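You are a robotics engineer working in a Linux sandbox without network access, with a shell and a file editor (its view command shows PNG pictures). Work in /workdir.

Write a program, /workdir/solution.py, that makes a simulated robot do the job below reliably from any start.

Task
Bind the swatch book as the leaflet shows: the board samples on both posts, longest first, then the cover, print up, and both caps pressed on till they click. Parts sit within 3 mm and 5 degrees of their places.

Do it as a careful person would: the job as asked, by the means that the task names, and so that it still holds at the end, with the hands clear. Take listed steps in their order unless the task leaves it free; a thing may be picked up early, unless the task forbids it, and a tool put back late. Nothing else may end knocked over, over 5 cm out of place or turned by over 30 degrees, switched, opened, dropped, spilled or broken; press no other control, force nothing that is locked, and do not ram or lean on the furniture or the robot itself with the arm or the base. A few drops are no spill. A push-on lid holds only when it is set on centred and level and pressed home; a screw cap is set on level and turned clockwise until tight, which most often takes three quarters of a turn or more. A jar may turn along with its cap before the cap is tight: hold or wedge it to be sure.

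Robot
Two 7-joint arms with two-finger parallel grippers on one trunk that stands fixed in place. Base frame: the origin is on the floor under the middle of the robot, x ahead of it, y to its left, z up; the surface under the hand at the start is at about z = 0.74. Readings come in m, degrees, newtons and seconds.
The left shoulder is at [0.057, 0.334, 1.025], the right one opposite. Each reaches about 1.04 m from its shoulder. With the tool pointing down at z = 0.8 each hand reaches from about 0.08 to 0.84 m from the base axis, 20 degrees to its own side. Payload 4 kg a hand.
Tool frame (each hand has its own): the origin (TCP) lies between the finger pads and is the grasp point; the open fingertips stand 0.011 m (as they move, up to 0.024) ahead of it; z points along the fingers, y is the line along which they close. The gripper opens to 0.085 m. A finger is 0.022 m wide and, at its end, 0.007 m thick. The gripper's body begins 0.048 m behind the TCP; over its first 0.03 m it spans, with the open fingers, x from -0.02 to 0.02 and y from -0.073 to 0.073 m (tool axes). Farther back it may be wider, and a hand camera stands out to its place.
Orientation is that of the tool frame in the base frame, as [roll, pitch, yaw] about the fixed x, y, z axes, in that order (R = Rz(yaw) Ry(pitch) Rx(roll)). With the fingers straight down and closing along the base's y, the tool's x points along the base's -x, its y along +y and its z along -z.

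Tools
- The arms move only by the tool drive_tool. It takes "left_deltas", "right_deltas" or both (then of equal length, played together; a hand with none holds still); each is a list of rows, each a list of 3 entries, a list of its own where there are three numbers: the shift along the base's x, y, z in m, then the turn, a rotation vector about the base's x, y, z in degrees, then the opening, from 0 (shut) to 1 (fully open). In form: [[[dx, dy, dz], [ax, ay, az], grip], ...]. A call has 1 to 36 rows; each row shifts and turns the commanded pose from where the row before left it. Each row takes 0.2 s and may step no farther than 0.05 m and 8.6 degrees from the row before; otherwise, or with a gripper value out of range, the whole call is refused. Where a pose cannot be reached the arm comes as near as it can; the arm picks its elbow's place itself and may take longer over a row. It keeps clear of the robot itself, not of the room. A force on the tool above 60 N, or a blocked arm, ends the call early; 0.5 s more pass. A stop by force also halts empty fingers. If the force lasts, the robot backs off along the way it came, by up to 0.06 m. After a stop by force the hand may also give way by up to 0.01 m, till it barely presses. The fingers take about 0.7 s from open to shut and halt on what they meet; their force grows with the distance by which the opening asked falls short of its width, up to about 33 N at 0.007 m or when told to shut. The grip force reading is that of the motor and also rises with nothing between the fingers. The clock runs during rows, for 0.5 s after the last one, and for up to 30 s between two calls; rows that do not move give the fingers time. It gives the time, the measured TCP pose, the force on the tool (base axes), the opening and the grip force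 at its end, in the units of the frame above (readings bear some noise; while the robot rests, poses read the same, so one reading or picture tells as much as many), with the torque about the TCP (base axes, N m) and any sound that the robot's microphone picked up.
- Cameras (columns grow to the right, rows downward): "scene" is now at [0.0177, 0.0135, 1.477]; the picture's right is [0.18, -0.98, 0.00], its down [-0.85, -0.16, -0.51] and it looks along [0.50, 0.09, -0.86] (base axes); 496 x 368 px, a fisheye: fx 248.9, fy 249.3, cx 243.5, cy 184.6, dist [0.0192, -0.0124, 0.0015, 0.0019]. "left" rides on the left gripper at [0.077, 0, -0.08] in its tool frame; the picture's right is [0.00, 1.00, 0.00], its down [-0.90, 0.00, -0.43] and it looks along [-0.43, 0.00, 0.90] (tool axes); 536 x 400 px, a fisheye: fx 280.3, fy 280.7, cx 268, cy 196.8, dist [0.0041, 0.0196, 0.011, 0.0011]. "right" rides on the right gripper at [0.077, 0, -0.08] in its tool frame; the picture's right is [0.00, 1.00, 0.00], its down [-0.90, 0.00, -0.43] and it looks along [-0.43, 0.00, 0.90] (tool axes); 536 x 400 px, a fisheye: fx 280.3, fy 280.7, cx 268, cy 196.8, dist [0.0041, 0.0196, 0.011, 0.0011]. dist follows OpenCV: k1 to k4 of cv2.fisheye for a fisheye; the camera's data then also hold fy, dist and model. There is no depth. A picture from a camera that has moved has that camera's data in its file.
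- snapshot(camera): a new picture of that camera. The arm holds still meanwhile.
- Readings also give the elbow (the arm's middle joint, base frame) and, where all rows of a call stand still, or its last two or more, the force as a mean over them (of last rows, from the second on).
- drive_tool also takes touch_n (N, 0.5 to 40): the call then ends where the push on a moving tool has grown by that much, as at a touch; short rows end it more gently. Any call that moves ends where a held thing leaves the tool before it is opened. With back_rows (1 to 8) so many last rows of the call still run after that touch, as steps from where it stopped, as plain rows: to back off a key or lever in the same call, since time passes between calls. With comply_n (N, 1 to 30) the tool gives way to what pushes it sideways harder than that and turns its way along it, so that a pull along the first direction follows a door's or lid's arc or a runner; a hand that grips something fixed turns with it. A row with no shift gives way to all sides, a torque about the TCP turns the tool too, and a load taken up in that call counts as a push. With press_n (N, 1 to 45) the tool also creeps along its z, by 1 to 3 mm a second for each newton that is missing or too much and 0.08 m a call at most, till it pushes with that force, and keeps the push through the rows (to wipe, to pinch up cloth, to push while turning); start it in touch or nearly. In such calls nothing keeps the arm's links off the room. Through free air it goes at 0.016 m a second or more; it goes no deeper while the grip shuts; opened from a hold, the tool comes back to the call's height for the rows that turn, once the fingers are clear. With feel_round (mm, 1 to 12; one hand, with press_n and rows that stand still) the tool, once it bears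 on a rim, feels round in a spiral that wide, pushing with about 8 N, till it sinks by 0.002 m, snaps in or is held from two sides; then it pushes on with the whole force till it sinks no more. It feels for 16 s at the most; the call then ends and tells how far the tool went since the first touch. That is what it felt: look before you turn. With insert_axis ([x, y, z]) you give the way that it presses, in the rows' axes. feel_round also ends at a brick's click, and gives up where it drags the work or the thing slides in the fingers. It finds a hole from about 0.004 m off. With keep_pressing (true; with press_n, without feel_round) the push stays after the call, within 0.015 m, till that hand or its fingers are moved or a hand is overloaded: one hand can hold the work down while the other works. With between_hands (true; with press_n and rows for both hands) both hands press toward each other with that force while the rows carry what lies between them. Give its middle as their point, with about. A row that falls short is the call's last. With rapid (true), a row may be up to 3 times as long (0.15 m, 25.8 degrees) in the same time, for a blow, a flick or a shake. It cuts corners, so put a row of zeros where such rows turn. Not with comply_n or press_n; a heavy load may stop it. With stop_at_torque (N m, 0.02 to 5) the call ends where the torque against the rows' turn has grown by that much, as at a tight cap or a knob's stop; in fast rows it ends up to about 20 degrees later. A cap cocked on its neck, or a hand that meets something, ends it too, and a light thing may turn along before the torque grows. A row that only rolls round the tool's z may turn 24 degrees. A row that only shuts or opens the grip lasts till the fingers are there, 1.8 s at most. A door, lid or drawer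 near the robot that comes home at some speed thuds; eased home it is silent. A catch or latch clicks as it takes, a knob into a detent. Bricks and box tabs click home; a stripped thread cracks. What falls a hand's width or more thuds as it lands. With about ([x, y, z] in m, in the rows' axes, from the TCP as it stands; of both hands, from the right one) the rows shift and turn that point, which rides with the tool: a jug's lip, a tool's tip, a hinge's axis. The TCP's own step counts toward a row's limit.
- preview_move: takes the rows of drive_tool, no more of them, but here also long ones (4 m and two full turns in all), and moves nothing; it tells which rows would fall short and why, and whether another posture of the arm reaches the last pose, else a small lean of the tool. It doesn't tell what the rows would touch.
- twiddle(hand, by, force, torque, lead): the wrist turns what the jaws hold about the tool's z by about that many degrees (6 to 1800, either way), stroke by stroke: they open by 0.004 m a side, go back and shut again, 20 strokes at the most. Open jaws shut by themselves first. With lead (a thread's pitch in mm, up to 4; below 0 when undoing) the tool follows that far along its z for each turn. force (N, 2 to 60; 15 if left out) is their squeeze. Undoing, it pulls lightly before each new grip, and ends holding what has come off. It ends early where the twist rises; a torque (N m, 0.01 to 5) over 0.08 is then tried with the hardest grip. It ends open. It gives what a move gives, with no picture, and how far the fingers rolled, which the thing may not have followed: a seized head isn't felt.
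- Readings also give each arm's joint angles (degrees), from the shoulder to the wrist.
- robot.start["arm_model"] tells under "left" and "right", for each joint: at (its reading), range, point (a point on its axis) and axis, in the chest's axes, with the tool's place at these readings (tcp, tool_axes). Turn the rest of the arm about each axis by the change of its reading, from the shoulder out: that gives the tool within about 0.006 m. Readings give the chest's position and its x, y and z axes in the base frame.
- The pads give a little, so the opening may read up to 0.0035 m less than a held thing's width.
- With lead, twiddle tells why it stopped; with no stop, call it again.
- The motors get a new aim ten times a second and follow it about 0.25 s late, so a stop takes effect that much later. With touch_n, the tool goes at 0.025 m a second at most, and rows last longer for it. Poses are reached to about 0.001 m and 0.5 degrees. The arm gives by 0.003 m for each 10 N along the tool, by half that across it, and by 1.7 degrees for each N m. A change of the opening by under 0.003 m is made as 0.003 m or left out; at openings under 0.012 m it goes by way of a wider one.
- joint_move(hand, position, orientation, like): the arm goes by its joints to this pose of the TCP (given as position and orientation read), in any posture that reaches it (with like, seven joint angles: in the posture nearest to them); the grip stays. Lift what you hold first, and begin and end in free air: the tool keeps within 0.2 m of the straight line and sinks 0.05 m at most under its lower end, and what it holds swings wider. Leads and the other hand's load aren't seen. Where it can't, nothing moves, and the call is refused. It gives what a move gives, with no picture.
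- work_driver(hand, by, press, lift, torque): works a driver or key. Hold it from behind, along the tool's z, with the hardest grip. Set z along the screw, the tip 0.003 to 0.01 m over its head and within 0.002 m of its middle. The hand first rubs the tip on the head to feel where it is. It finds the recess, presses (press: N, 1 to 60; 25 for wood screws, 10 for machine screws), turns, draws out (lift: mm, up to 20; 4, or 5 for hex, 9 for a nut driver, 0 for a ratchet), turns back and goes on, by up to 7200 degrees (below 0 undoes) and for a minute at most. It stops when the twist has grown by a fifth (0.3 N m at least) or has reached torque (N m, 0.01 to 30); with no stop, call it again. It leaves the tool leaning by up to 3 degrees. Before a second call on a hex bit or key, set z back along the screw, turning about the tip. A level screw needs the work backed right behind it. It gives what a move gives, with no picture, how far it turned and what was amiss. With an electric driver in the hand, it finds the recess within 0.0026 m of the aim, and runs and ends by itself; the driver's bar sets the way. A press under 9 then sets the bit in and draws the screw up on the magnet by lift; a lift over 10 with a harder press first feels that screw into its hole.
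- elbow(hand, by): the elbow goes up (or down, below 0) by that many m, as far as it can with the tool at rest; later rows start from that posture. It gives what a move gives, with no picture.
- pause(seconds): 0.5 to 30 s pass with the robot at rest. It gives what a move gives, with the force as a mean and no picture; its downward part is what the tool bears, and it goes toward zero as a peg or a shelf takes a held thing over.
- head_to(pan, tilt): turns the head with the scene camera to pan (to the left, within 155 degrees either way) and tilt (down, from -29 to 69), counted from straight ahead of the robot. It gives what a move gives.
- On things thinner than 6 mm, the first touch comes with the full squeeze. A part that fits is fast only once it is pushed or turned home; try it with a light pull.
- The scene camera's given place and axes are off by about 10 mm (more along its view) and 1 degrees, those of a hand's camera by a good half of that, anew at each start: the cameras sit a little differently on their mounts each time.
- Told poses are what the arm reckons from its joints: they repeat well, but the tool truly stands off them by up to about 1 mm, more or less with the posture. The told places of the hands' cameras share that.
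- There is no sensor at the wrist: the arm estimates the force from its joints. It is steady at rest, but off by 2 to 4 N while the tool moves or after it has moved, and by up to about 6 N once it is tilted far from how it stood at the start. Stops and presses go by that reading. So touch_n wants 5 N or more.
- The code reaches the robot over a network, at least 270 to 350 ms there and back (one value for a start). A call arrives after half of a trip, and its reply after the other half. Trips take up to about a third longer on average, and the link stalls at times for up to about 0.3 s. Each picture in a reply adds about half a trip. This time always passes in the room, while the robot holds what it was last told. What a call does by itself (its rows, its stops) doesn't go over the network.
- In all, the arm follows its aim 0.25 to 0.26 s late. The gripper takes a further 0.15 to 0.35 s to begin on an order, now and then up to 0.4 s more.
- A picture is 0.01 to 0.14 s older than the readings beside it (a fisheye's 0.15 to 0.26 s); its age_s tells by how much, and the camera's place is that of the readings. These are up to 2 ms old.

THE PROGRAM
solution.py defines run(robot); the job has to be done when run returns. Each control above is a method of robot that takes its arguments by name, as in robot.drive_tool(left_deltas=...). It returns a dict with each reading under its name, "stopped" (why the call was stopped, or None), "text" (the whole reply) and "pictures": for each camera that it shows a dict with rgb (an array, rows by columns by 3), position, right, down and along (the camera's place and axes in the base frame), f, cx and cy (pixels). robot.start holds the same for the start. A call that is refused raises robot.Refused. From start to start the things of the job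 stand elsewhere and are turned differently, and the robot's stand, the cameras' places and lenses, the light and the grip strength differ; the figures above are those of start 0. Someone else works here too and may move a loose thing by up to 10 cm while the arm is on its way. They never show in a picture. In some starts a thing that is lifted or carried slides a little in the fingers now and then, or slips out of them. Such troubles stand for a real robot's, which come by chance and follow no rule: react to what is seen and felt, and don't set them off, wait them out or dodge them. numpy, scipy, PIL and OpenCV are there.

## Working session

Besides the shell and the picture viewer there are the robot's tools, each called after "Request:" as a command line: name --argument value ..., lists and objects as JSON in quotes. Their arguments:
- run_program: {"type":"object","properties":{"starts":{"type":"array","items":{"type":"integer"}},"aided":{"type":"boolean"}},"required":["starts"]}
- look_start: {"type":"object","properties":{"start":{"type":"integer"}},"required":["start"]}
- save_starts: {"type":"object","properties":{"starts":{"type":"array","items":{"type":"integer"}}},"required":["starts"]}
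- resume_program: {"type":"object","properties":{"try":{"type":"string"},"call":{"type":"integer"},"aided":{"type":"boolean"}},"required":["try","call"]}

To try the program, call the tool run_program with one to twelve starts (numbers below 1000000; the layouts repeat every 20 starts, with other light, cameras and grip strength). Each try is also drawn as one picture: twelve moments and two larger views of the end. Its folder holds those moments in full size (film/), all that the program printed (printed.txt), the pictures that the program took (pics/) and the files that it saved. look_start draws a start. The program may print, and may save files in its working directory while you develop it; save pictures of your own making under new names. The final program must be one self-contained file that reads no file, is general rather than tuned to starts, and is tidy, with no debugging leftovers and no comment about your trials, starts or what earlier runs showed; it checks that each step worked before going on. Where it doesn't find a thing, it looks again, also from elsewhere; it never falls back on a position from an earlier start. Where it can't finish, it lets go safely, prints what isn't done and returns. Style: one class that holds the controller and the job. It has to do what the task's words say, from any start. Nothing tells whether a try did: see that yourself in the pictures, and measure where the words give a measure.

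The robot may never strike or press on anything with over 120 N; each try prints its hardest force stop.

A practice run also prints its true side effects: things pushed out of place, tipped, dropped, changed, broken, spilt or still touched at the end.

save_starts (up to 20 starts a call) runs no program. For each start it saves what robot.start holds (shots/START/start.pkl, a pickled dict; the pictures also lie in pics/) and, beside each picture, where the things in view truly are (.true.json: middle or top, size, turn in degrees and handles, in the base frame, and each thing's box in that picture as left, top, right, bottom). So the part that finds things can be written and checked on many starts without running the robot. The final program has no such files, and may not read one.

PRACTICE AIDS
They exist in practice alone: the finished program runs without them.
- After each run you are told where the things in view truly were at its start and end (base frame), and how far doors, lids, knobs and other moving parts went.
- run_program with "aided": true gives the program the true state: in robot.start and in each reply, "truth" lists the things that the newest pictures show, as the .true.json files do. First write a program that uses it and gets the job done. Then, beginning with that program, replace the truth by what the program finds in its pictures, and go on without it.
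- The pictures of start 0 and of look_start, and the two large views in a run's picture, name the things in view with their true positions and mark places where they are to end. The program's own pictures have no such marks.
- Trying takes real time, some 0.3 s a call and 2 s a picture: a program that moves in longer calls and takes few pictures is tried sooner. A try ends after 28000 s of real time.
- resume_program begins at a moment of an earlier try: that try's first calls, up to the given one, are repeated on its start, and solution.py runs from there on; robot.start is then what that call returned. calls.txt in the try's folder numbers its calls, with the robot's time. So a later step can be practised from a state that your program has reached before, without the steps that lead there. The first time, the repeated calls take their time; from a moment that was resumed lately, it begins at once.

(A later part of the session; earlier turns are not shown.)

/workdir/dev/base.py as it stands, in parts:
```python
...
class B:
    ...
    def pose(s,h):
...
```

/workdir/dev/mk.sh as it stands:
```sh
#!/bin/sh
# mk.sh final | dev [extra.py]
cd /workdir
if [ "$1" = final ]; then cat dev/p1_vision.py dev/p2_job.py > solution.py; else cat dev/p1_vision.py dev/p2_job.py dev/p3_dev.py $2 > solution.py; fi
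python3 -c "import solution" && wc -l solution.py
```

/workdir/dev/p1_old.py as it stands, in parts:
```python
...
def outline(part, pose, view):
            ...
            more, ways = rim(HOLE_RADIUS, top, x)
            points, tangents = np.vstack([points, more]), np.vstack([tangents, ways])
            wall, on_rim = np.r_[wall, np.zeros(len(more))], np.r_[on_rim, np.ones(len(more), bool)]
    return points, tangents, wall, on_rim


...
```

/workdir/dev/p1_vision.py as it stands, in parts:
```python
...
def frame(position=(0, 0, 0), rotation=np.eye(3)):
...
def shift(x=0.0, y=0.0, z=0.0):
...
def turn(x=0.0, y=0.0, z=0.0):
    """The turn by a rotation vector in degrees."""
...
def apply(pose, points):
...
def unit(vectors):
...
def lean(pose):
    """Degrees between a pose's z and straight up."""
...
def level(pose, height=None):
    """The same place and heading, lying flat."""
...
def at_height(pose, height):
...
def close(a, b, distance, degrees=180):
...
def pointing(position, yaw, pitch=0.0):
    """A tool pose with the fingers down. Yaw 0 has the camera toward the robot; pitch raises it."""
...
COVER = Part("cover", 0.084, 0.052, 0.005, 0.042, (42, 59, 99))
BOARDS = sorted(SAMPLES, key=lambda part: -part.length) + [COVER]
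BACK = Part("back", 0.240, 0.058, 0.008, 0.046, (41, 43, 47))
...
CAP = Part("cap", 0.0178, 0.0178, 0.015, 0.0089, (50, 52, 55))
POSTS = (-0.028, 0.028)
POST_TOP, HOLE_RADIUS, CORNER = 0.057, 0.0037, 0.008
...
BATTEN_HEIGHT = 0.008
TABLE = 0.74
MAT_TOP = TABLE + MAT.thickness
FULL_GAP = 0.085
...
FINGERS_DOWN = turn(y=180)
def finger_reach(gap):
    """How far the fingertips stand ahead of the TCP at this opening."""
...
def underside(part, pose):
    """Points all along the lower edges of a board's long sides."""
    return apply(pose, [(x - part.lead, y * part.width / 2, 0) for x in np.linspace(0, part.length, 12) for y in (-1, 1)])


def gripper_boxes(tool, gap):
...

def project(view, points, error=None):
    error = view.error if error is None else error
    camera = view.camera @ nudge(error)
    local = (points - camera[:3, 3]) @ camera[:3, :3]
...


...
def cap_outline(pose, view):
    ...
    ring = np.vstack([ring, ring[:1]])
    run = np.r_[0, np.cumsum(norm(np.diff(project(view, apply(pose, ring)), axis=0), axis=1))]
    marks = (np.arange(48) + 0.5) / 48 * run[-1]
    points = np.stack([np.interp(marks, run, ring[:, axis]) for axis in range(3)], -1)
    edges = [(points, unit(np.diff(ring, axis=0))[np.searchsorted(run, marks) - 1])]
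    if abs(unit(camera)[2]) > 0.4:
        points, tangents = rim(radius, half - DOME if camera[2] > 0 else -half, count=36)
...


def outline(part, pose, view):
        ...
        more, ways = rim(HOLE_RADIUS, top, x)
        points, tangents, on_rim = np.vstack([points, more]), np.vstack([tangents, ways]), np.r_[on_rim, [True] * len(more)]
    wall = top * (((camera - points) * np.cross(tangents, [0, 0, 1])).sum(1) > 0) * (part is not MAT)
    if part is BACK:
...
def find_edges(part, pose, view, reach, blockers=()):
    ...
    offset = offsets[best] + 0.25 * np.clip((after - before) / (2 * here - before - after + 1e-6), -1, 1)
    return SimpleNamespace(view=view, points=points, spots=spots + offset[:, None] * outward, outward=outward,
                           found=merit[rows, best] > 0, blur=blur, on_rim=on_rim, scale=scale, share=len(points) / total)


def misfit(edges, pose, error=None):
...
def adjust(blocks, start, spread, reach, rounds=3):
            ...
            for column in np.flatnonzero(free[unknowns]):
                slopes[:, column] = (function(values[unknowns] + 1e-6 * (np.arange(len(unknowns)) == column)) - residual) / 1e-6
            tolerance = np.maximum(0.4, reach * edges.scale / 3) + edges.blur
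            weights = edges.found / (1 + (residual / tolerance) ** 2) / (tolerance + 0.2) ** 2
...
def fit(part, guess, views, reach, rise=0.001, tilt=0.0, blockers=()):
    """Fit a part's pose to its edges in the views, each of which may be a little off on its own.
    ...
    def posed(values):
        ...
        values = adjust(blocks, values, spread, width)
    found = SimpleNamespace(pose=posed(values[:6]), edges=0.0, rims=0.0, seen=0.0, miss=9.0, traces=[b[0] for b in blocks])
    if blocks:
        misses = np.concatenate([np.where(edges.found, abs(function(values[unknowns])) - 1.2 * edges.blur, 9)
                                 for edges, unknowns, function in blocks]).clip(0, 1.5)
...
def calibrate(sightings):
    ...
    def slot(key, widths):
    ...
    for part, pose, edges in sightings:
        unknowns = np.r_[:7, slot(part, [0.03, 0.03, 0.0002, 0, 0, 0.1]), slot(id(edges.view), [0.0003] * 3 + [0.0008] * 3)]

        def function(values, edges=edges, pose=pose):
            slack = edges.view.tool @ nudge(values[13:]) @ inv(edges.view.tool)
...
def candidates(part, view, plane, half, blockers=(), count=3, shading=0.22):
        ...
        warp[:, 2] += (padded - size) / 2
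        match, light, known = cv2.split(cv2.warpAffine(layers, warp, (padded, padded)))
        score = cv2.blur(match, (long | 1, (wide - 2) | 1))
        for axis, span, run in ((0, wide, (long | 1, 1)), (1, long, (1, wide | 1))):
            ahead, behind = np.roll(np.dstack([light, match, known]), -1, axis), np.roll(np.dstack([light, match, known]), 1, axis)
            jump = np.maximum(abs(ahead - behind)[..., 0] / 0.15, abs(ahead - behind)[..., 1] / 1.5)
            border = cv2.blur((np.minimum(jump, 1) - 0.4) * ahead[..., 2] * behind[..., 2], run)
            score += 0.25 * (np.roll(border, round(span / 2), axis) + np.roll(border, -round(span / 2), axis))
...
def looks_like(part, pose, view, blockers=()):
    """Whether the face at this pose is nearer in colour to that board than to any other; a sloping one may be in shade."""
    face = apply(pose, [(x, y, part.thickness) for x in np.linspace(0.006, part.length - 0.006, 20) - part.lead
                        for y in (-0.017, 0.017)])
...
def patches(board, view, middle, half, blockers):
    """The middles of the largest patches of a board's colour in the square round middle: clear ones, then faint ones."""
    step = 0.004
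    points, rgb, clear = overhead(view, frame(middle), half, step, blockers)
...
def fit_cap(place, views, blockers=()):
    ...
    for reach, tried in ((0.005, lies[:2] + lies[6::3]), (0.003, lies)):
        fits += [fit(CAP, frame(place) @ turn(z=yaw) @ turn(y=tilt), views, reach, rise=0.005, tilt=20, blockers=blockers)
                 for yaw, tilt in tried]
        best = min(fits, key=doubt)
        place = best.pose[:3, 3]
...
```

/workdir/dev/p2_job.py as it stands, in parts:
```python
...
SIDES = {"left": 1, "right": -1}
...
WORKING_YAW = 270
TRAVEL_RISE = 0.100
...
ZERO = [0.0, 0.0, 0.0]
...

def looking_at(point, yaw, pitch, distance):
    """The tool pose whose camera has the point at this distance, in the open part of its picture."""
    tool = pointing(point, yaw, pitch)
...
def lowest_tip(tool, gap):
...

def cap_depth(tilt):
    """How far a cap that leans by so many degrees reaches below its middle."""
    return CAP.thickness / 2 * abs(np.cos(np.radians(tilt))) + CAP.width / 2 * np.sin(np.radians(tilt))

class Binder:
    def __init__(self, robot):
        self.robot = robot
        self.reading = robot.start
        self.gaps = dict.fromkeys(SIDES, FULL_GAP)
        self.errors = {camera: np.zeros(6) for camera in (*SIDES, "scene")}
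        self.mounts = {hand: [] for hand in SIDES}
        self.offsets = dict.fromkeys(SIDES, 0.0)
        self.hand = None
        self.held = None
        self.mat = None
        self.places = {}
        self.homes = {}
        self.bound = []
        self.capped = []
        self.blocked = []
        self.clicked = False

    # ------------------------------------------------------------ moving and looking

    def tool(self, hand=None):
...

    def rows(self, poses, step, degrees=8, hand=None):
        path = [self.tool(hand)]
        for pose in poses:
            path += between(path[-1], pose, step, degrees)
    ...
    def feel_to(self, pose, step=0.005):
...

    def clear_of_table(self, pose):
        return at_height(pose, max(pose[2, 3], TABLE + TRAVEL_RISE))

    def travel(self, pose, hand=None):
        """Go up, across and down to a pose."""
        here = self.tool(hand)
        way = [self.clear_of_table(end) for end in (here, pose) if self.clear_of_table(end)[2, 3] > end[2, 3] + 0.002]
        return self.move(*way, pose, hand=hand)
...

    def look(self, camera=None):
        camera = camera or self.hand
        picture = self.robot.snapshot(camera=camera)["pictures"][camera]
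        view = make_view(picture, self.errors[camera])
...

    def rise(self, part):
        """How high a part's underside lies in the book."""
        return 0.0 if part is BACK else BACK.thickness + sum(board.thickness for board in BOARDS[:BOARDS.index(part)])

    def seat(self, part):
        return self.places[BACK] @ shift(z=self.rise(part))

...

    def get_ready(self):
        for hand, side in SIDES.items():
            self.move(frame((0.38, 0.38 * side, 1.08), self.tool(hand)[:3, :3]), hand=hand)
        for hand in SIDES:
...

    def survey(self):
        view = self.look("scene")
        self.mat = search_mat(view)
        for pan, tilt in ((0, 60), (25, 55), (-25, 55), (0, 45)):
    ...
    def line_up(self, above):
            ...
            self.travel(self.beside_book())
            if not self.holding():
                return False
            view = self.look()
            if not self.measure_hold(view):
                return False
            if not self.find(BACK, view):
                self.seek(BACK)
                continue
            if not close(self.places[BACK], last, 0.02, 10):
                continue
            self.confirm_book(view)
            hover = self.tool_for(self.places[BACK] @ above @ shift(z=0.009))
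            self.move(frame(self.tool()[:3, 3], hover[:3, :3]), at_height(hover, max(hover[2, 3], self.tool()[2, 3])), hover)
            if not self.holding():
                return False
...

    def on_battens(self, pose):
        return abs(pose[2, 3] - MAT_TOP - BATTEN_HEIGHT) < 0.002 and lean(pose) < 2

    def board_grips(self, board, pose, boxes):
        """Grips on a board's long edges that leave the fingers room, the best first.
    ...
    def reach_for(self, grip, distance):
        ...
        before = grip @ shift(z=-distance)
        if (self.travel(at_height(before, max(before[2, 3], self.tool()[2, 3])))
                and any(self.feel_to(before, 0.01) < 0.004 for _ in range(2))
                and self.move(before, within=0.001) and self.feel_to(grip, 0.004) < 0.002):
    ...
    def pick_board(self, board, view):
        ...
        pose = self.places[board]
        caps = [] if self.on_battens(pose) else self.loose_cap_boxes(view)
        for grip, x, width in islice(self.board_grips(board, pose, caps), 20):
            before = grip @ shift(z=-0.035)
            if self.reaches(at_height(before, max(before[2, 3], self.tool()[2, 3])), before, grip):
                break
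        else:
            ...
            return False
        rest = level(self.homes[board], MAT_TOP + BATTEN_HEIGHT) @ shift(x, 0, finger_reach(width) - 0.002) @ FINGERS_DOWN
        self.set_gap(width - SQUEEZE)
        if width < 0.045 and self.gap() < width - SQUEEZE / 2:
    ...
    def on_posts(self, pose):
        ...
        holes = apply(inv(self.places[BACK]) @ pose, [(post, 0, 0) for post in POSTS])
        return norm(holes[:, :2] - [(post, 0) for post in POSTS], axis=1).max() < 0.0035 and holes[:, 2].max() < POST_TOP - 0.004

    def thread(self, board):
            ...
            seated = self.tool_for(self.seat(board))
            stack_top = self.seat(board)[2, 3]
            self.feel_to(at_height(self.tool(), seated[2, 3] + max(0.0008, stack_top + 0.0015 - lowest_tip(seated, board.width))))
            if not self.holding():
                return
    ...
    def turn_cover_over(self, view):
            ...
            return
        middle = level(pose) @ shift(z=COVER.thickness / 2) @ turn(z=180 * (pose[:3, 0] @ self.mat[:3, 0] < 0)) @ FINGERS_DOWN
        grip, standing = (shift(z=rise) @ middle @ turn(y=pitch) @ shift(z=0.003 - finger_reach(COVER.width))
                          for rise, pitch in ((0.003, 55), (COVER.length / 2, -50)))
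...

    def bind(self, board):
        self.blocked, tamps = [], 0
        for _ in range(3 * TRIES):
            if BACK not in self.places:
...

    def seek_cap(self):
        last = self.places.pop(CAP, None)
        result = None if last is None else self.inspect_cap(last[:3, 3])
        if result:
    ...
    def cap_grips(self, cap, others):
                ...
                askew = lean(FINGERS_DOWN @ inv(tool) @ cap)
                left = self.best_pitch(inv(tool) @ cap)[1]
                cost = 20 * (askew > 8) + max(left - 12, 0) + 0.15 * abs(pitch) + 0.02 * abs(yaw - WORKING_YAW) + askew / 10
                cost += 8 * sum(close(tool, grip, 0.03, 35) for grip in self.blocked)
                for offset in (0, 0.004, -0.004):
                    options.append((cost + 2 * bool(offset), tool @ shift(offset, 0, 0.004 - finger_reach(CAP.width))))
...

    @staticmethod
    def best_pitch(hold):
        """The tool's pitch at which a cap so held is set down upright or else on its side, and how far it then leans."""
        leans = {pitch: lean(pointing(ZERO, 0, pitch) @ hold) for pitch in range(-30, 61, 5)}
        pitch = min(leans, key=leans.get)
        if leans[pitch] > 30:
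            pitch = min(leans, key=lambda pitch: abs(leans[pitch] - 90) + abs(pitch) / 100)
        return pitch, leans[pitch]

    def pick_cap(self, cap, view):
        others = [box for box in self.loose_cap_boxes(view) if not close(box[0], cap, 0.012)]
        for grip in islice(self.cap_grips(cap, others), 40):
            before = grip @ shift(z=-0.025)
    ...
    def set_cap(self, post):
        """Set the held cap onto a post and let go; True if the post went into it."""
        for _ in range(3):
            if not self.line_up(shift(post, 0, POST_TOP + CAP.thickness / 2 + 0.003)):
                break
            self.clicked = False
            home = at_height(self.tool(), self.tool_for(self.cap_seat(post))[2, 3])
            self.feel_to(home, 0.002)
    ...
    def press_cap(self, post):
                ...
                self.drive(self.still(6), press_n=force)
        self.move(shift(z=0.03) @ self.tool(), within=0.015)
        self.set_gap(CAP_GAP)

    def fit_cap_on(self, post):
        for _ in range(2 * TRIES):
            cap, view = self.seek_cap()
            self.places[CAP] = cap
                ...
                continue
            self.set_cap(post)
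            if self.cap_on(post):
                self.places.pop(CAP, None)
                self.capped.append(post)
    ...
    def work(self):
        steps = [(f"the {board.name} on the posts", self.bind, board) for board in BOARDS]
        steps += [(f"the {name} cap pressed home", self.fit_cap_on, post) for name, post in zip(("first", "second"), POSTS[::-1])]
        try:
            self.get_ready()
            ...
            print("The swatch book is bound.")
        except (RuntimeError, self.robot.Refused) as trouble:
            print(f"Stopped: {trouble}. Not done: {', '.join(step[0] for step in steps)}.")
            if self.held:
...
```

```bash
cd /workdir && cp dev/p1_vision.py dev/p1_bak4.py && cp dev/p2_job.py dev/p2_bak4.py && python3 - <<'EOF'
def edit(p, pairs):
    s=open(p).read()
    for old,new in pairs:
        assert s.count(old)==1,(s.count(old),old)
        s=s.replace(old,new)
    open(p,'w').write(s)
edit('dev/p1_vision.py',[
('''    return apply(pose, [(x - part.lead, y * part.width / 2, 0) for x in np.linspace(0, part.length, 12) for y in (-1, 1)])
''','''    return apply(pose, [(x - part.lead, y * part.width / 2, 0)
                        for x in np.linspace(0, part.length, 12) for y in (-1, 1)])
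'''),
('''        points, tangents, on_rim = np.vstack([points, more]), np.vstack([tangents, ways]), np.r_[on_rim, [True] * len(more)]
''','''        points, tangents = np.vstack([points, more]), np.vstack([tangents, ways])
        on_rim = np.r_[on_rim, [True] * len(more)]
'''),
('''    return SimpleNamespace(view=view, points=points, spots=spots + offset[:, None] * outward, outward=outward,
                           found=merit[rows, best] > 0, blur=blur, on_rim=on_rim, scale=scale, share=len(points) / total)
''','''    return SimpleNamespace(view=view, points=points, spots=spots + offset[:, None] * outward, outward=outward,
                           found=merit[rows, best] > 0, blur=blur, on_rim=on_rim, scale=scale,
                           share=len(points) / total)
'''),
('''                slopes[:, column] = (function(values[unknowns] + 1e-6 * (np.arange(len(unknowns)) == column)) - residual) / 1e-6
''','''                step = 1e-6 * (np.arange(len(unknowns)) == column)
                slopes[:, column] = (function(values[unknowns] + step) - residual) / 1e-6
'''),
('''    found = SimpleNamespace(pose=posed(values[:6]), edges=0.0, rims=0.0, seen=0.0, miss=9.0, traces=[b[0] for b in blocks])
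''','''    found = SimpleNamespace(pose=posed(values[:6]), edges=0.0, rims=0.0, seen=0.0, miss=9.0,
                            traces=[edges for edges, _, _ in blocks])
'''),
('''        unknowns = np.r_[:7, slot(part, [0.03, 0.03, 0.0002, 0, 0, 0.1]), slot(id(edges.view), [0.0003] * 3 + [0.0008] * 3)]
''','''        unknowns = np.r_[:7, slot(part, [0.03, 0.03, 0.0002, 0, 0, 0.1]),
                         slot(id(edges.view), [0.0003] * 3 + [0.0008] * 3)]
'''),
('''        match, light, known = cv2.split(cv2.warpAffine(layers, warp, (padded, padded)))
        score = cv2.blur(match, (long | 1, (wide - 2) | 1))
''','''        turned = cv2.warpAffine(layers, warp, (padded, padded))
        score = cv2.blur(turned[..., 0], (long | 1, (wide - 2) | 1))
'''),
('''            ahead, behind = np.roll(np.dstack([light, match, known]), -1, axis), np.roll(np.dstack([light, match, known]), 1, axis)
            jump = np.maximum(abs(ahead - behind)[..., 0] / 0.15, abs(ahead - behind)[..., 1] / 1.5)
''','''            ahead, behind = np.roll(turned, -1, axis), np.roll(turned, 1, axis)
            jump = np.maximum(abs(ahead - behind)[..., 0] / 1.5, abs(ahead - behind)[..., 1] / 0.15)
'''),
('''    """Whether the face at this pose is nearer in colour to that board than to any other; a sloping one may be in shade."""
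''','''    """Whether the face at this pose is nearer in colour to that board than to any other; a slope may be in shade."""
'''),
('''    """The middles of the largest patches of a board's colour in the square round middle: clear ones, then faint ones."""
''','''    """The middles of the largest patches of a board's colour in the square round middle, the clear ones first."""
'''),
('''        fits += [fit(CAP, frame(place) @ turn(z=yaw) @ turn(y=tilt), views, reach, rise=0.005, tilt=20, blockers=blockers)
                 for yaw, tilt in tried]
''','''        guesses = [frame(place) @ turn(z=yaw) @ turn(y=tilt) for yaw, tilt in tried]
        fits += [fit(CAP, guess, views, reach, rise=0.005, tilt=20, blockers=blockers) for guess in guesses]
'''),
('''def project(view, points, error=None):
''','''def project(view, points, error=None):
    """The picture places of points, through the fisheye lens."""
'''),
])
edit('dev/p2_job.py',[
('''        self.move(shift(z=0.03) @ self.tool(), within=0.015)
''','''        self.move(shift(z=0.03) @ self.tool())
'''),
('''            self.move(frame(self.tool()[:3, 3], hover[:3, :3]), at_height(hover, max(hover[2, 3], self.tool()[2, 3])), hover)
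''','''            self.move(frame(self.tool()[:3, 3], hover[:3, :3]), self.over(hover), hover)
'''),
('''        if (self.travel(at_height(before, max(before[2, 3], self.tool()[2, 3])))
''','''        if (self.travel(self.over(before))
'''),
('''            if self.reaches(at_height(before, max(before[2, 3], self.tool()[2, 3])), before, grip):
''','''            if self.reaches(self.over(before), before, grip):
'''),
('''    def clear_of_table(self, pose):
        return at_height(pose, max(pose[2, 3], TABLE + TRAVEL_RISE))

''','''    def over(self, pose):
        """A pose raised to the tool's present height."""
        return at_height(pose, max(pose[2, 3], self.tool()[2, 3]))

'''),
('''def looking_at(point, yaw, pitch, distance):
''','''def clear_of_table(pose):
    return at_height(pose, max(pose[2, 3], TABLE + TRAVEL_RISE))


def looking_at(point, yaw, pitch, distance):
'''),
('''    def rise(self, part):
        """How high a part's underside lies in the book."""
        return 0.0 if part is BACK else BACK.thickness + sum(board.thickness for board in BOARDS[:BOARDS.index(part)])

''',''),
('''    def on_battens(self, pose):
        return abs(pose[2, 3] - MAT_TOP - BATTEN_HEIGHT) < 0.002 and lean(pose) < 2

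''',''),
('''def cap_depth(tilt):
''','''def storey(part):
    """How high a part's underside lies in the book."""
    return 0.0 if part is BACK else BACK.thickness + sum(board.thickness for board in BOARDS[:BOARDS.index(part)])


def on_battens(pose):
    return abs(pose[2, 3] - MAT_TOP - BATTEN_HEIGHT) < 0.002 and lean(pose) < 2


def best_pitch(hold):
    """The tool's pitch at which a cap so held is set down upright or else on its side, and how far it then leans."""
    leans = {pitch: lean(pointing(ZERO, 0, pitch) @ hold) for pitch in range(-30, 61, 5)}
    pitch = min(leans, key=leans.get)
    if leans[pitch] > 30:
        pitch = min(leans, key=lambda pitch: abs(leans[pitch] - 90) + abs(pitch) / 100)
    return pitch, leans[pitch]


def cap_depth(tilt):
'''),
('''    @staticmethod
    def best_pitch(hold):
        """The tool's pitch at which a cap so held is set down upright or else on its side, and how far it then leans."""
        leans = {pitch: lean(pointing(ZERO, 0, pitch) @ hold) for pitch in range(-30, 61, 5)}
        pitch = min(leans, key=leans.get)
        if leans[pitch] > 30:
            pitch = min(leans, key=lambda pitch: abs(leans[pitch] - 90) + abs(pitch) / 100)
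        return pitch, leans[pitch]

''',''),
('''        rest = level(self.homes[board], MAT_TOP + BATTEN_HEIGHT) @ shift(x, 0, finger_reach(width) - 0.002) @ FINGERS_DOWN
''','''        home = level(self.homes[board], MAT_TOP + BATTEN_HEIGHT)
        rest = home @ shift(x, 0, finger_reach(width) - 0.002) @ FINGERS_DOWN
'''),
('''        return norm(holes[:, :2] - [(post, 0) for post in POSTS], axis=1).max() < 0.0035 and holes[:, 2].max() < POST_TOP - 0.004
''','''        off_centre = norm(holes[:, :2] - [(post, 0) for post in POSTS], axis=1)
        return off_centre.max() < 0.0035 and holes[:, 2].max() < POST_TOP - 0.004
'''),
('''            stack_top = self.seat(board)[2, 3]
            self.feel_to(at_height(self.tool(), seated[2, 3] + max(0.0008, stack_top + 0.0015 - lowest_tip(seated, board.width))))
''','''            clearance = max(0.0008, self.seat(board)[2, 3] + 0.0015 - lowest_tip(seated, board.width))
            self.feel_to(at_height(self.tool(), seated[2, 3] + clearance))
'''),
('''        middle = level(pose) @ shift(z=COVER.thickness / 2) @ turn(z=180 * (pose[:3, 0] @ self.mat[:3, 0] < 0)) @ FINGERS_DOWN
''','''        along_mat = turn(z=180 * (pose[:3, 0] @ self.mat[:3, 0] < 0))
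        middle = level(pose) @ shift(z=COVER.thickness / 2) @ along_mat @ FINGERS_DOWN
'''),
('''                cost = 20 * (askew > 8) + max(left - 12, 0) + 0.15 * abs(pitch) + 0.02 * abs(yaw - WORKING_YAW) + askew / 10
                cost += 8 * sum(close(tool, grip, 0.03, 35) for grip in self.blocked)
''','''                failures = sum(close(tool, grip, 0.03, 35) for grip in self.blocked)
                cost = (20 * (askew > 8) + askew / 10 + max(left - 12, 0) + 8 * failures
                        + 0.15 * abs(pitch) + 0.02 * abs(yaw - WORKING_YAW))
'''),
('''        steps += [(f"the {name} cap pressed home", self.fit_cap_on, post) for name, post in zip(("first", "second"), POSTS[::-1])]
''','''        steps += [("the inner cap pressed home", self.fit_cap_on, POSTS[1]),
                  ("the outer cap pressed home", self.fit_cap_on, POSTS[0])]
'''),
('''        except (RuntimeError, self.robot.Refused) as trouble:
''','''        except Exception as trouble:
'''),
('''class Binder:
    def __init__(self, robot):
        self.robot = robot
        self.reading = robot.start
        self.gaps = dict.fromkeys(SIDES, FULL_GAP)
        self.errors = {camera: np.zeros(6) for camera in (*SIDES, "scene")}
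        self.mounts = {hand: [] for hand in SIDES}
        self.offsets = dict.fromkeys(SIDES, 0.0)
        self.hand = None
        self.held = None
        self.mat = None
        self.places = {}
        self.homes = {}
        self.bound = []
        self.capped = []
        self.blocked = []
        self.clicked = False
''','''class Binder:
    """Drives the two hands, one at a time, and keeps track of the parts and of the book."""

    def __init__(self, robot):
        self.robot = robot
        self.reading = robot.start
        self.gaps = dict.fromkeys(SIDES, FULL_GAP)  # the openings asked for
        self.errors = {camera: np.zeros(6) for camera in (*SIDES, "scene")}  # of the cameras' mounts
        self.mounts = {hand: [] for hand in SIDES}  # the cameras' told poses on the tools
        self.offsets = dict.fromkeys(SIDES, 0.0)  # added to the told heights
        self.hand = None  # the one at work
        self.held = None  # the part in it, its pose in the tool's frame, and where to put it back
        self.mat = None
        self.places = {}  # where the parts were seen last
        self.homes = {}  # where the boards lay on their battens
        self.bound = []  # the boards on the posts
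        self.capped = []  # the posts with a cap
        self.blocked = []  # grips that didn't work
        self.clicked = False
'''),
('''    def rows(self, poses, step, degrees=8, hand=None):
''','''    def rows(self, poses, step, degrees=8, hand=None):
        """Rows that lead the tool through the poses in steps of that size."""
'''),
('''    def look(self, camera=None):
''','''    def look(self, camera=None):
        """A new view from that camera, or from the working hand's."""
'''),
('''    def get_ready(self):
''','''    def get_ready(self):
        """Bring both hands out of the scene camera's way, with the wrists in the middle of their range."""
'''),
('''    def survey(self):
''','''    def survey(self):
        """Find the mat and the parts roughly with the scene camera, turning the head if need be."""
'''),
('''    def bind(self, board):
''','''    def bind(self, board):
        """Work on a board till it is seen to lie flat on the stack, round both posts."""
'''),
('''    def seek_cap(self):
''','''    def seek_cap(self):
        """Measure a loose cap where one was last, or else anywhere; gives its pose and a view."""
'''),
('''    def pick_cap(self, cap, view):
''','''    def pick_cap(self, cap, view):
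        """Take a cap by its wall or its ends; True if it is held."""
'''),
('''    def fit_cap_on(self, post):
''','''    def fit_cap_on(self, post):
        """Work on a post till a cap is seen on it and has been heard to click."""
'''),
])
s=open('dev/p2_job.py').read()
for a,b in (('self.clear_of_table(','clear_of_table('),('self.rise(','storey('),('self.on_battens(','on_battens('),('self.best_pitch(','best_pitch(')):
    s=s.replace(a,b)
s=s.replace('''        way = [clear_of_table(end) for end in (here, pose) if clear_of_table(end)[2, 3] > end[2, 3] + 0.002]
''','''        way = [clear_of_table(end) for end in (here, pose) if end[2, 3] < TABLE + TRAVEL_RISE - 0.002]
''')
s=s.replace('storey','height_in_book')
open('dev/p2_job.py','w').write(s)
EOF
cat > dev/lint.py <<'EOF'
import ast,collections,builtins
src=open('/workdir/solution.py').read(); t=ast.parse(src)
names=collections.Counter([n.id for n in ast.walk(t) if isinstance(n,ast.Name) and isinstance(n.ctx,ast.Load)]+[n.attr for n in ast.walk(t) if isinstance(n,ast.Attribute) and isinstance(n.ctx,ast.Load)])
defs=set(dir(builtins))
for n in ast.walk(t):
    if isinstance(n,(ast.FunctionDef,ast.ClassDef)): defs.add(n.name)
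    if isinstance(n,ast.arg): defs.add(n.arg)
    if isinstance(n,ast.Name) and isinstance(n.ctx,ast.Store): defs.add(n.id)
    if isinstance(n,ast.ExceptHandler): defs.add(n.name)
    if isinstance(n,ast.FunctionDef) and not names[n.name] and n.name not in('__init__','run'): print('unused def',n.name)
    if isinstance(n,(ast.Import,ast.ImportFrom)):
        for a in n.names:
            defs.add(a.asname or a.name)
            if not names[(a.asname or a.name)]: print('unused import',a.name)
    if isinstance(n,ast.Name) and isinstance(n.ctx,ast.Store) and not names[n.id] and n.id!='_': print('unused name',n.id,n.lineno)
    if isinstance(n,ast.FunctionDef):
        loads={m.id for m in ast.walk(n) if isinstance(m,ast.Name) and isinstance(m.ctx,ast.Load)}
        for a in n.args.args:
            if a.arg not in loads: print('unused arg',n.name,a.arg)
        for m in ast.walk(n):
            if isinstance(m,ast.Name) and isinstance(m.ctx,ast.Store) and m.id not in loads and m.id!='_': print('unused local',n.name,m.id)
for n in ast.walk(t):
    if isinstance(n,ast.Name) and n.id not in defs: print('undefined',n.id,n.lineno)
cls=[n for n in t.body if isinstance(n,ast.ClassDef)][0]
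attrs={n.name for n in cls.body if isinstance(n,ast.FunctionDef)}|{n.attr for n in ast.walk(cls) if isinstance(n,ast.Attribute) and isinstance(n.ctx,ast.Store)}
for n in ast.walk(cls):
    if isinstance(n,ast.Attribute) and isinstance(n.value,ast.Name) and n.value.id=='self' and n.attr not in attrs: print('no attr',n.attr,n.lineno)
top={n.name for n in t.body if isinstance(n,ast.FunctionDef)}
for f in ast.walk(t):
    if isinstance(f,ast.FunctionDef):
        loc={m.id for m in ast.walk(f) if isinstance(m,ast.Name) and isinstance(m.ctx,ast.Store)}|{a.arg for a in f.args.args}
        for x in loc&top: print('shadows',f.name,x)
for i,l in enumerate(src.split('\n'),1):
    if len(l)>120: print(i,len(l),l.strip()[:150])
EOF
sh dev/mk.sh final; python3 dev/lint.py
```

```text
1559 solution.py
shadows cap_outline run
shadows candidates run
```

```bash
cd /workdir && python3 - <<'EOF'
def edit(p, pairs):
    s=open(p).read()
    for old,new in pairs:
        assert s.count(old)==1,(s.count(old),old)
        s=s.replace(old,new)
    open(p,'w').write(s)
edit('dev/p1_vision.py',[
('''    run = np.r_[0, np.cumsum(norm(np.diff(project(view, apply(pose, ring)), axis=0), axis=1))]
    marks = (np.arange(48) + 0.5) / 48 * run[-1]
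    points = np.stack([np.interp(marks, run, ring[:, axis]) for axis in range(3)], -1)
    edges = [(points, unit(np.diff(ring, axis=0))[np.searchsorted(run, marks) - 1])]
''','''    lengths = np.r_[0, np.cumsum(norm(np.diff(project(view, apply(pose, ring)), axis=0), axis=1))]
    marks = (np.arange(48) + 0.5) / 48 * lengths[-1]
    points = np.stack([np.interp(marks, lengths, ring[:, axis]) for axis in range(3)], -1)
    edges = [(points, unit(np.diff(ring, axis=0))[np.searchsorted(lengths, marks) - 1])]
'''),
('for axis, span, run in ((0, wide','for axis, span, kernel in ((0, wide'),
('* ahead[..., 2] * behind[..., 2], run)','* ahead[..., 2] * behind[..., 2], kernel)'),
])
edit('dev/p2_job.py',[
('''        """Set the held cap onto a post and let go; True if the post went into it."""
        for _ in range(3):
            if not self.line_up(shift(post, 0, POST_TOP + CAP.thickness / 2 + 0.003)):
                break
            self.clicked = False
''','''        """Set the held cap onto a post, and let go once the post has gone into it."""
        for _ in range(3):
            if not self.line_up(shift(post, 0, POST_TOP + CAP.thickness / 2 + 0.003)):
                break
'''),
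('''            if not self.holding():
                return False
            if self.tool()[2, 3] < home[2, 3] + 0.005:
                self.release()
                return True
            self.lift()
        if self.holding():
            self.put_back()
        return False
''','''            if not self.holding():
                return
            if self.tool()[2, 3] < home[2, 3] + 0.005:
                self.release()
                return
            self.lift()
        if self.holding():
            self.put_back()
'''),
('''            self.set_cap(post)
            if self.cap_on(post):
''','''            self.clicked = False
            self.set_cap(post)
            if self.cap_on(post):
'''),
])
EOF
sh dev/mk.sh final; python3 dev/lint.py; sed -n '/# -* the job/,/def floor/p' solution.py
```

```text
1558 solution.py
# ---------------------------------------------------------------- the job

SIDES = {"left": 1, "right": -1}
SHOULDER = np.array([0.057, 0.334])
REACH = 0.70
RESTING_JOINTS = {"left": [14, 12, 30, 104, -6, 66, -71], "right": [-12, 11, -1, 103, 0, 66, 101]}
WORKING_YAW = 270
TRAVEL_RISE = 0.100
BOARD_GAP, CAP_GAP = 0.062, 0.030
SQUEEZE = 0.003
TOUCH = 6
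TRIES = 5
AIMS = [(0, 0), (0, 0), (0.0015, 0), (-0.0015, 0), (0, 0.0015), (0, -0.0015)]
ZERO = [0.0, 0.0, 0.0]


def resting(hand):
    return pointing((0.40, 0.42 * SIDES[hand], 1.02), WORKING_YAW)


def stretch(hand, pose):
    return norm(pose[:2, 3] - SHOULDER * [1, SIDES[hand]])


def strain(hand, pose):
    """A cost that rises steeply beyond the hand's reach."""
    return 10 * max(0, stretch(hand, pose) - REACH)


def clear_of_table(pose):
    return at_height(pose, max(pose[2, 3], TABLE + TRAVEL_RISE))


def looking_at(point, yaw, pitch, distance):
    """The tool pose whose camera has the point at this distance, in the open part of its picture."""
    tool = pointing(point, yaw, pitch)
    return frame(point - apply(tool @ MOUNT, (0, -0.1 * distance, distance))) @ tool


def lowest_tip(tool, gap):
    tips = [(x, y, finger_reach(gap)) for x in (-0.011, 0.011) for y in (-gap / 2, gap / 2)]
    return apply(tool, tips)[:, 2].min()


def height_in_book(part):
    """How high a part's underside lies in the book."""
    return 0.0 if part is BACK else BACK.thickness + sum(board.thickness for board in BOARDS[:BOARDS.index(part)])


def on_battens(pose):
    return abs(pose[2, 3] - MAT_TOP - BATTEN_HEIGHT) < 0.002 and lean(pose) < 2


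def best_pitch(hold):
    """The tool's pitch at which a cap so held is set down upright or else on its side, and how far it then leans."""
    leans = {pitch: lean(pointing(ZERO, 0, pitch) @ hold) for pitch in range(-30, 61, 5)}
    pitch = min(leans, key=leans.get)
    if leans[pitch] > 30:
        pitch = min(leans, key=lambda pitch: abs(leans[pitch] - 90) + abs(pitch) / 100)
    return pitch, leans[pitch]


def cap_depth(tilt):
    """How far a cap that leans by so many degrees reaches below its middle."""
    return CAP.thickness / 2 * abs(np.cos(np.radians(tilt))) + CAP.width / 2 * np.sin(np.radians(tilt))


class Binder:
    """Drives the two hands, one at a time, and keeps track of the parts and of the book."""

    def __init__(self, robot):
        self.robot = robot
        self.reading = robot.start
        self.gaps = dict.fromkeys(SIDES, FULL_GAP)  # the openings asked for
        self.errors = {camera: np.zeros(6) for camera in (*SIDES, "scene")}  # of the cameras' mounts
        self.mounts = {hand: [] for hand in SIDES}  # the cameras' told poses on the tools
        self.offsets = dict.fromkeys(SIDES, 0.0)  # added to the told heights
        self.hand = None  # the one at work
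        self.held = None  # the part in it, its pose in the tool's frame, and where to put it back
        self.mat = None
        self.places = {}  # where the parts were seen last
        self.homes = {}  # where the boards lay on their battens
        self.bound = []  # the boards on the posts
        self.capped = []  # the posts with a cap
        self.blocked = []  # grips that didn't work
        self.clicked = False

    # ------------------------------------------------------------ moving and looking

    def tool(self, hand=None):
        hand = hand or self.hand
        axes = Rotation.from_euler("xyz", self.reading[hand + "_orientation"], degrees=True)
        return shift(z=self.offsets[hand]) @ frame(self.reading[hand + "_position"], axes.as_matrix())

    def gap(self, hand=None):
        return self.reading[(hand or self.hand) + "_finger_gap"]

    def rows(self, poses, step, degrees=8, hand=None):
        """Rows that lead the tool through the poses in steps of that size."""
        path = [self.tool(hand)]
        for pose in poses:
            path += between(path[-1], pose, step, degrees)
        opening = self.gaps[hand or self.hand] / FULL_GAP
        return [[(b - a)[:3, 3].tolist(), turn_between(a, b).tolist(), opening] for a, b in zip(path, path[1:])]

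    def still(self, count, hand=None):
        return [[ZERO, ZERO, self.gaps[hand or self.hand] / FULL_GAP]] * count

    def drive(self, rows, hand=None, **options):
        """Play the rows; False if something stopped them."""
        for first in range(0, len(rows), 36):
            self.reading = self.robot.drive_tool(**{f"{hand or self.hand}_deltas": rows[first:first + 36]}, **options)
            self.clicked |= any(sound in self.reading["text"] for sound in ("snap", "click"))
            if self.reading["stopped"] or "out of reach" in self.reading["text"]:
                return False
        return True

    def move(self, *poses, within=0.002, hand=None):
        """Go through free air, and make up for what is left over; True on arrival."""
        for _ in range(3):
            if not self.drive(self.rows(poses, 0.03 if self.held else 0.04, hand=hand) + self.still(1, hand), hand):
                return False
            poses = poses[-1:]
            if close(self.tool(hand), poses[0], within, 1):
                break
        return close(self.tool(hand), poses[0], 0.003, 2)

    def feel_to(self, pose, step=0.005):
        """Go slowly to the pose or to a touch; gives how far short of it the tool is."""
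        self.drive(self.rows([pose], step), touch_n=TOUCH)
        return norm((pose - self.tool())[:3, 3])

    def over(self, pose):
        """A pose raised to the tool's present height."""
        return at_height(pose, max(pose[2, 3], self.tool()[2, 3]))

    def travel(self, pose, hand=None):
        """Go up, across and down to a pose."""
        here = self.tool(hand)
        way = [clear_of_table(end) for end in (here, pose) if end[2, 3] < TABLE + TRAVEL_RISE - 0.002]
        return self.move(*way, pose, hand=hand)

    def lift(self):
        return self.move(clear_of_table(self.tool()))

    def withdraw(self):
        """Draw the fingers back along their length, then lift."""
        back = self.tool() @ shift(z=-0.02)
        self.move(back, clear_of_table(back))

    def reaches(self, *poses):
        reply = self.robot.preview_move(**{self.hand + "_deltas": self.rows(poses, 0.2, 30)})
        return "would fall short" not in reply["text"]

    def set_gap(self, gap):
        self.gaps[self.hand] = gap
        self.drive(self.still(1))

    def use(self, hand):
        """Work with this hand from now on, with the other one out of the way."""
        if self.hand not in (None, hand):
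            self.travel(resting(self.hand))
        self.hand = hand

    def use_nearer(self, pose, *further):
        """Take the hand that suits a place and also reaches the further ones."""
        self.use(min(SIDES, key=lambda hand: stretch(hand, pose) - 0.12 * (hand == self.hand)
                     + max(strain(hand, end) for end in (pose, *further) if end is not None)))

    def look(self, camera=None):
        """A new view from that camera, or from the working hand's."""
        camera = camera or self.hand
        picture = self.robot.snapshot(camera=camera)["pictures"][camera]
        view = make_view(picture, self.errors[camera])
        if camera in SIDES:
            view.camera[2, 3] += self.offsets[camera]
            self.mounts[camera].append(inv(self.tool(camera)) @ view.camera)
            view.tool = view.camera @ inv(np.mean(self.mounts[camera], axis=0))
            view.blockers = gripper_boxes(view.tool, self.gap(camera))
        return view

    # ------------------------------------------------------------ where things are

    def floor(self, point, boxes=()):
```

```bash
cd /workdir && sh dev/mk.sh dev dev/inj.py
```

```text
1657 solution.py
```

Request:
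run_program --starts '[16,20,21,31,45]' --aided true

```text
start 16: the program ran to its end; ended at 915 s after 541 calls; force stops 0; side effects: none; picture: runs/021_start16/film.png
truly, at the start (base frame, m): honeycomb board sample middle [0.297, 0.3, 0.761], turned -88.0 degrees; double wall board sample middle [0.497, 0.3, 0.759], turned -92.0 degrees; foam board sample middle [0.297, -0.2, 0.758], turned -89.0 degrees; red flute board sample middle [0.497, -0.2, 0.758], turned -91.0 degrees; grey chip board sample middle [0.397, 0.3, 0.758], turned -87.0 degrees; gold foil board sample middle [0.397, -0.2, 0.758], turned -93.0 degrees; swatch book cover middle [0.287, 0.08, 0.758], turned -90.0 degrees; post cap middle [0.386, 0.096, 0.755], turned -35.0 degrees; post cap middle [0.228, 0.079, 0.751], turned 179.0 degrees; swatch work board middle [0.397, 0.05, 0.748], turned -90.0 degrees; swatch book back middle [0.447, 0.05, 0.777], turned -90.0 degrees; swatch book leaflet middle [0.736, 0.047, 0.873], turned -83.0 degrees; yellow t-shirt middle [0.451, 0.759, 0.77], its own corners (two of the hem, then the upper outer ends) [[0.421, 0.747, 0.751], [0.446, 0.742, 0.741], [0.511, 0.674, 0.741], [0.427, 0.86, 0.742]], the middle of its top edge [0.497, 0.777, 0.742], 22% lying open
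truly, at the end (base frame, m): honeycomb board sample middle [0.451, 0.048, 0.761], turned -92.0 degrees; double wall board sample middle [0.452, 0.061, 0.769], turned -92.0 degrees; foam board sample middle [0.452, 0.072, 0.775], turned -92.0 degrees; red flute board sample middle [0.454, 0.085, 0.78], turned -92.0 degrees; grey chip board sample middle [0.453, 0.096, 0.783], turned -92.0 degrees; gold foil board sample middle [0.454, 0.109, 0.787], turned -92.0 degrees; swatch book cover middle [0.454, 0.123, 0.792], turned -91.0 degrees; post cap middle [0.453, 0.095, 0.804], turned 31.0 degrees; post cap middle [0.455, 0.15, 0.804], turned -29.0 degrees; yellow t-shirt middle [0.451, 0.759, 0.77], its own corners (two of the hem, then the upper outer ends) [[0.421, 0.747, 0.751], [0.446, 0.742, 0.741], [0.511, 0.674, 0.741], [0.427, 0.86, 0.742]], the middle of its top edge [0.497, 0.777, 0.742], 22% lying open
The swatch book is bound.

start 20: the program ran to its end; ended at 596 s after 345 calls; force stops 0; side effects: none; picture: runs/021_start20/film.png
truly, at the start (base frame, m): honeycomb board sample middle [0.397, 0.25, 0.761], turned -88.0 degrees; double wall board sample middle [0.597, 0.25, 0.759], turned -92.0 degrees; foam board sample middle [0.397, -0.25, 0.758], turned -89.0 degrees; red flute board sample middle [0.597, -0.25, 0.758], turned -91.0 degrees; grey chip board sample middle [0.497, 0.25, 0.758], turned -87.0 degrees; gold foil board sample middle [0.497, -0.25, 0.758], turned -93.0 degrees; swatch book cover middle [0.387, 0.03, 0.758], turned -90.0 degrees; post cap middle [0.484, -0.043, 0.755], turned -152.0 degrees; post cap middle [0.355, -0.103, 0.755], turned -170.0 degrees; swatch book back middle [0.547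, 0.0, 0.777], turned -90.0 degrees; swatch work board middle [0.497, 0.0, 0.748], turned -90.0 degrees; swatch book leaflet middle [0.827, -0.001, 0.873], turned -81.0 degrees
truly, at the end (base frame, m): honeycomb board sample middle [0.547, -0.001, 0.761], turned -90.0 degrees; double wall board sample middle [0.548, 0.012, 0.769], turned -90.0 degrees; foam board sample middle [0.548, 0.024, 0.775], turned -90.0 degrees; red flute board sample middle [0.548, 0.036, 0.78], turned -90.0 degrees; grey chip board sample middle [0.548, 0.048, 0.784], turned -90.0 degrees; gold foil board sample middle [0.495, 0.041, 0.754], turned -90.0 degrees; swatch book cover middle [0.387, 0.03, 0.758], turned -89.0 degrees; post cap middle [0.484, -0.043, 0.755], turned -153.0 degrees; post cap middle [0.355, -0.103, 0.755], turned -170.0 degrees; yellow t-shirt middle [0.551, 0.709, 0.77], its own corners (two of the hem, then the upper outer ends) [[0.521, 0.697, 0.751], [0.546, 0.692, 0.741], [0.611, 0.624, 0.741], [0.527, 0.81, 0.742]], the middle of its top edge [0.597, 0.727, 0.742], 22% lying open
Stopped: the gold foil sample lies where the fingers can't take it. Not done: the gold foil sample on the posts, the cover on the posts, the inner cap pressed home, the outer cap pressed home.

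start 21: the program ran to its end; ended at 900 s after 514 calls; force stops 0; side effects: none; picture: runs/021_start21/film.png
truly, at the start (base frame, m): honeycomb board sample middle [0.297, 0.25, 0.761], turned -88.0 degrees; double wall board sample middle [0.497, 0.25, 0.759], turned -92.0 degrees; foam board sample middle [0.297, -0.25, 0.758], turned -89.0 degrees; red flute board sample middle [0.497, -0.25, 0.758], turned -91.0 degrees; grey chip board sample middle [0.397, 0.25, 0.758], turned -87.0 degrees; gold foil board sample middle [0.397, -0.25, 0.758], turned -93.0 degrees; swatch book cover middle [0.287, 0.03, 0.758], turned -90.0 degrees; post cap middle [0.346, 0.064, 0.755], turned -128.0 degrees; post cap middle [0.554, -0.151, 0.755], turned 152.0 degrees; swatch book back middle [0.447, 0.0, 0.777], turned -90.0 degrees; swatch work board middle [0.397, 0.0, 0.748], turned -90.0 degrees; swatch book leaflet middle [0.687, 0.057, 0.873], turned -88.0 degrees
truly, at the end (base frame, m): honeycomb board sample middle [0.448, -0.002, 0.761], turned -91.0 degrees; double wall board sample middle [0.449, 0.01, 0.769], turned -90.0 degrees; foam board sample middle [0.449, 0.023, 0.775], turned -90.0 degrees; red flute board sample middle [0.449, 0.035, 0.78], turned -91.0 degrees; grey chip board sample middle [0.45, 0.046, 0.783], turned -90.0 degrees; gold foil board sample middle [0.449, 0.059, 0.787], turned -90.0 degrees; swatch book cover middle [0.449, 0.072, 0.792], turned -91.0 degrees; post cap middle [0.449, 0.044, 0.804], turned -66.0 degrees; post cap middle [0.449, 0.1, 0.804], turned 38.0 degrees; yellow t-shirt middle [0.451, 0.709, 0.77], its own corners (two of the hem, then the upper outer ends) [[0.421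, 0.697, 0.751], [0.446, 0.692, 0.741], [0.511, 0.624, 0.741], [0.427, 0.81, 0.742]], the middle of its top edge [0.497, 0.727, 0.742], 22% lying open
The swatch book is bound.

start 31: the program ran to its end; ended at 1352 s after 787 calls; force stops 0; side effects: none; picture: runs/021_start31/film.png
truly, at the start (base frame, m): honeycomb board sample middle [0.297, 0.35, 0.761], turned -88.0 degrees; double wall board sample middle [0.497, 0.35, 0.759], turned -92.0 degrees; foam board sample middle [0.297, -0.15, 0.758], turned -89.0 degrees; red flute board sample middle [0.497, -0.15, 0.758], turned -91.0 degrees; grey chip board sample middle [0.397, 0.35, 0.758], turned -87.0 degrees; gold foil board sample middle [0.397, -0.15, 0.758], turned -93.0 degrees; swatch book cover middle [0.287, 0.13, 0.758], turned -90.0 degrees; post cap middle [0.334, 0.021, 0.755], turned 89.0 degrees; post cap middle [0.571, -0.096, 0.749], turned 89.0 degrees; swatch book back middle [0.447, 0.1, 0.777], turned -90.0 degrees; swatch work board middle [0.397, 0.1, 0.748], turned -90.0 degrees; swatch book leaflet middle [0.734, 0.051, 0.873], turned -101.0 degrees; yellow t-shirt middle [0.451, 0.809, 0.77], its own corners (two of the hem, then the upper outer ends) [[0.421, 0.797, 0.751], [0.446, 0.792, 0.741], [0.511, 0.724, 0.741], [0.427, 0.91, 0.742]], the middle of its top edge [0.497, 0.827, 0.742], 22% lying open
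truly, at the end (base frame, m): honeycomb board sample middle [0.447, 0.1, 0.761], turned -89.0 degrees; double wall board sample middle [0.445, 0.112, 0.769], turned -90.0 degrees; foam board sample middle [0.445, 0.125, 0.775], turned -89.0 degrees; red flute board sample middle [0.446, 0.136, 0.78], turned -89.0 degrees; grey chip board sample middle [0.446, 0.148, 0.783], turned -89.0 degrees; gold foil board sample middle [0.446, 0.161, 0.787], turned -89.0 degrees; swatch book cover middle [0.445, 0.174, 0.792], turned -90.0 degrees; post cap middle [0.446, 0.147, 0.804], turned 102.0 degrees; post cap middle [0.337, 0.088, 0.755], turned 12.0 degrees; swatch book back middle [0.446, 0.101, 0.777], turned -89.0 degrees; swatch work board middle [0.397, 0.1, 0.748], turned -90.0 degrees
Stopped: a cap wouldn't go onto its post. Not done: the outer cap pressed home.

start 45: the program ran to its end; ended at 968 s after 535 calls; force stops 0; side effects: none; picture: runs/021_start45/film.png
truly, at the start (base frame, m): honeycomb board sample middle [0.397, 0.15, 0.761], turned -88.0 degrees; double wall board sample middle [0.597, 0.15, 0.759], turned -92.0 degrees; foam board sample middle [0.397, -0.35, 0.758], turned -89.0 degrees; red flute board sample middle [0.597, -0.35, 0.758], turned -91.0 degrees; grey chip board sample middle [0.497, 0.15, 0.758], turned -87.0 degrees; gold foil board sample middle [0.497, -0.35, 0.758], turned -93.0 degrees; swatch book cover middle [0.387, -0.07, 0.758], turned -90.0 degrees; post cap middle [0.467, -0.033, 0.755], turned 32.0 degrees; post cap middle [0.324, -0.047, 0.747], turned 164.0 degrees; swatch work board middle [0.497, -0.1, 0.748], turned -90.0 degrees; swatch book back middle [0.547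, -0.1, 0.777], turned -90.0 degrees
truly, at the end (base frame, m): honeycomb board sample middle [0.548, -0.101, 0.761], turned -90.0 degrees; double wall board sample middle [0.548, -0.089, 0.769], turned -90.0 degrees; foam board sample middle [0.547, -0.077, 0.775], turned -91.0 degrees; red flute board sample middle [0.548, -0.064, 0.78], turned -90.0 degrees; grey chip board sample middle [0.548, -0.052, 0.783], turned -90.0 degrees; gold foil board sample middle [0.547, -0.04, 0.787], turned -90.0 degrees; swatch book cover middle [0.547, -0.026, 0.792], turned -90.0 degrees; post cap middle [0.547, -0.055, 0.804], turned 109.0 degrees; post cap middle [0.547, 0.001, 0.804], turned -11.0 degrees; yellow t-shirt middle [0.551, 0.609, 0.77], its own corners (two of the hem, then the upper outer ends) [[0.521, 0.597, 0.751], [0.546, 0.592, 0.741], [0.611, 0.524, 0.741], [0.527, 0.71, 0.742]], the middle of its top edge [0.597, 0.627, 0.742], 22% lying open; swatch work board middle [0.497, -0.1, 0.748], turned -90.0 degrees; swatch book back middle [0.547, -0.101, 0.777], turned -90.0 degrees
The swatch book is bound.
```

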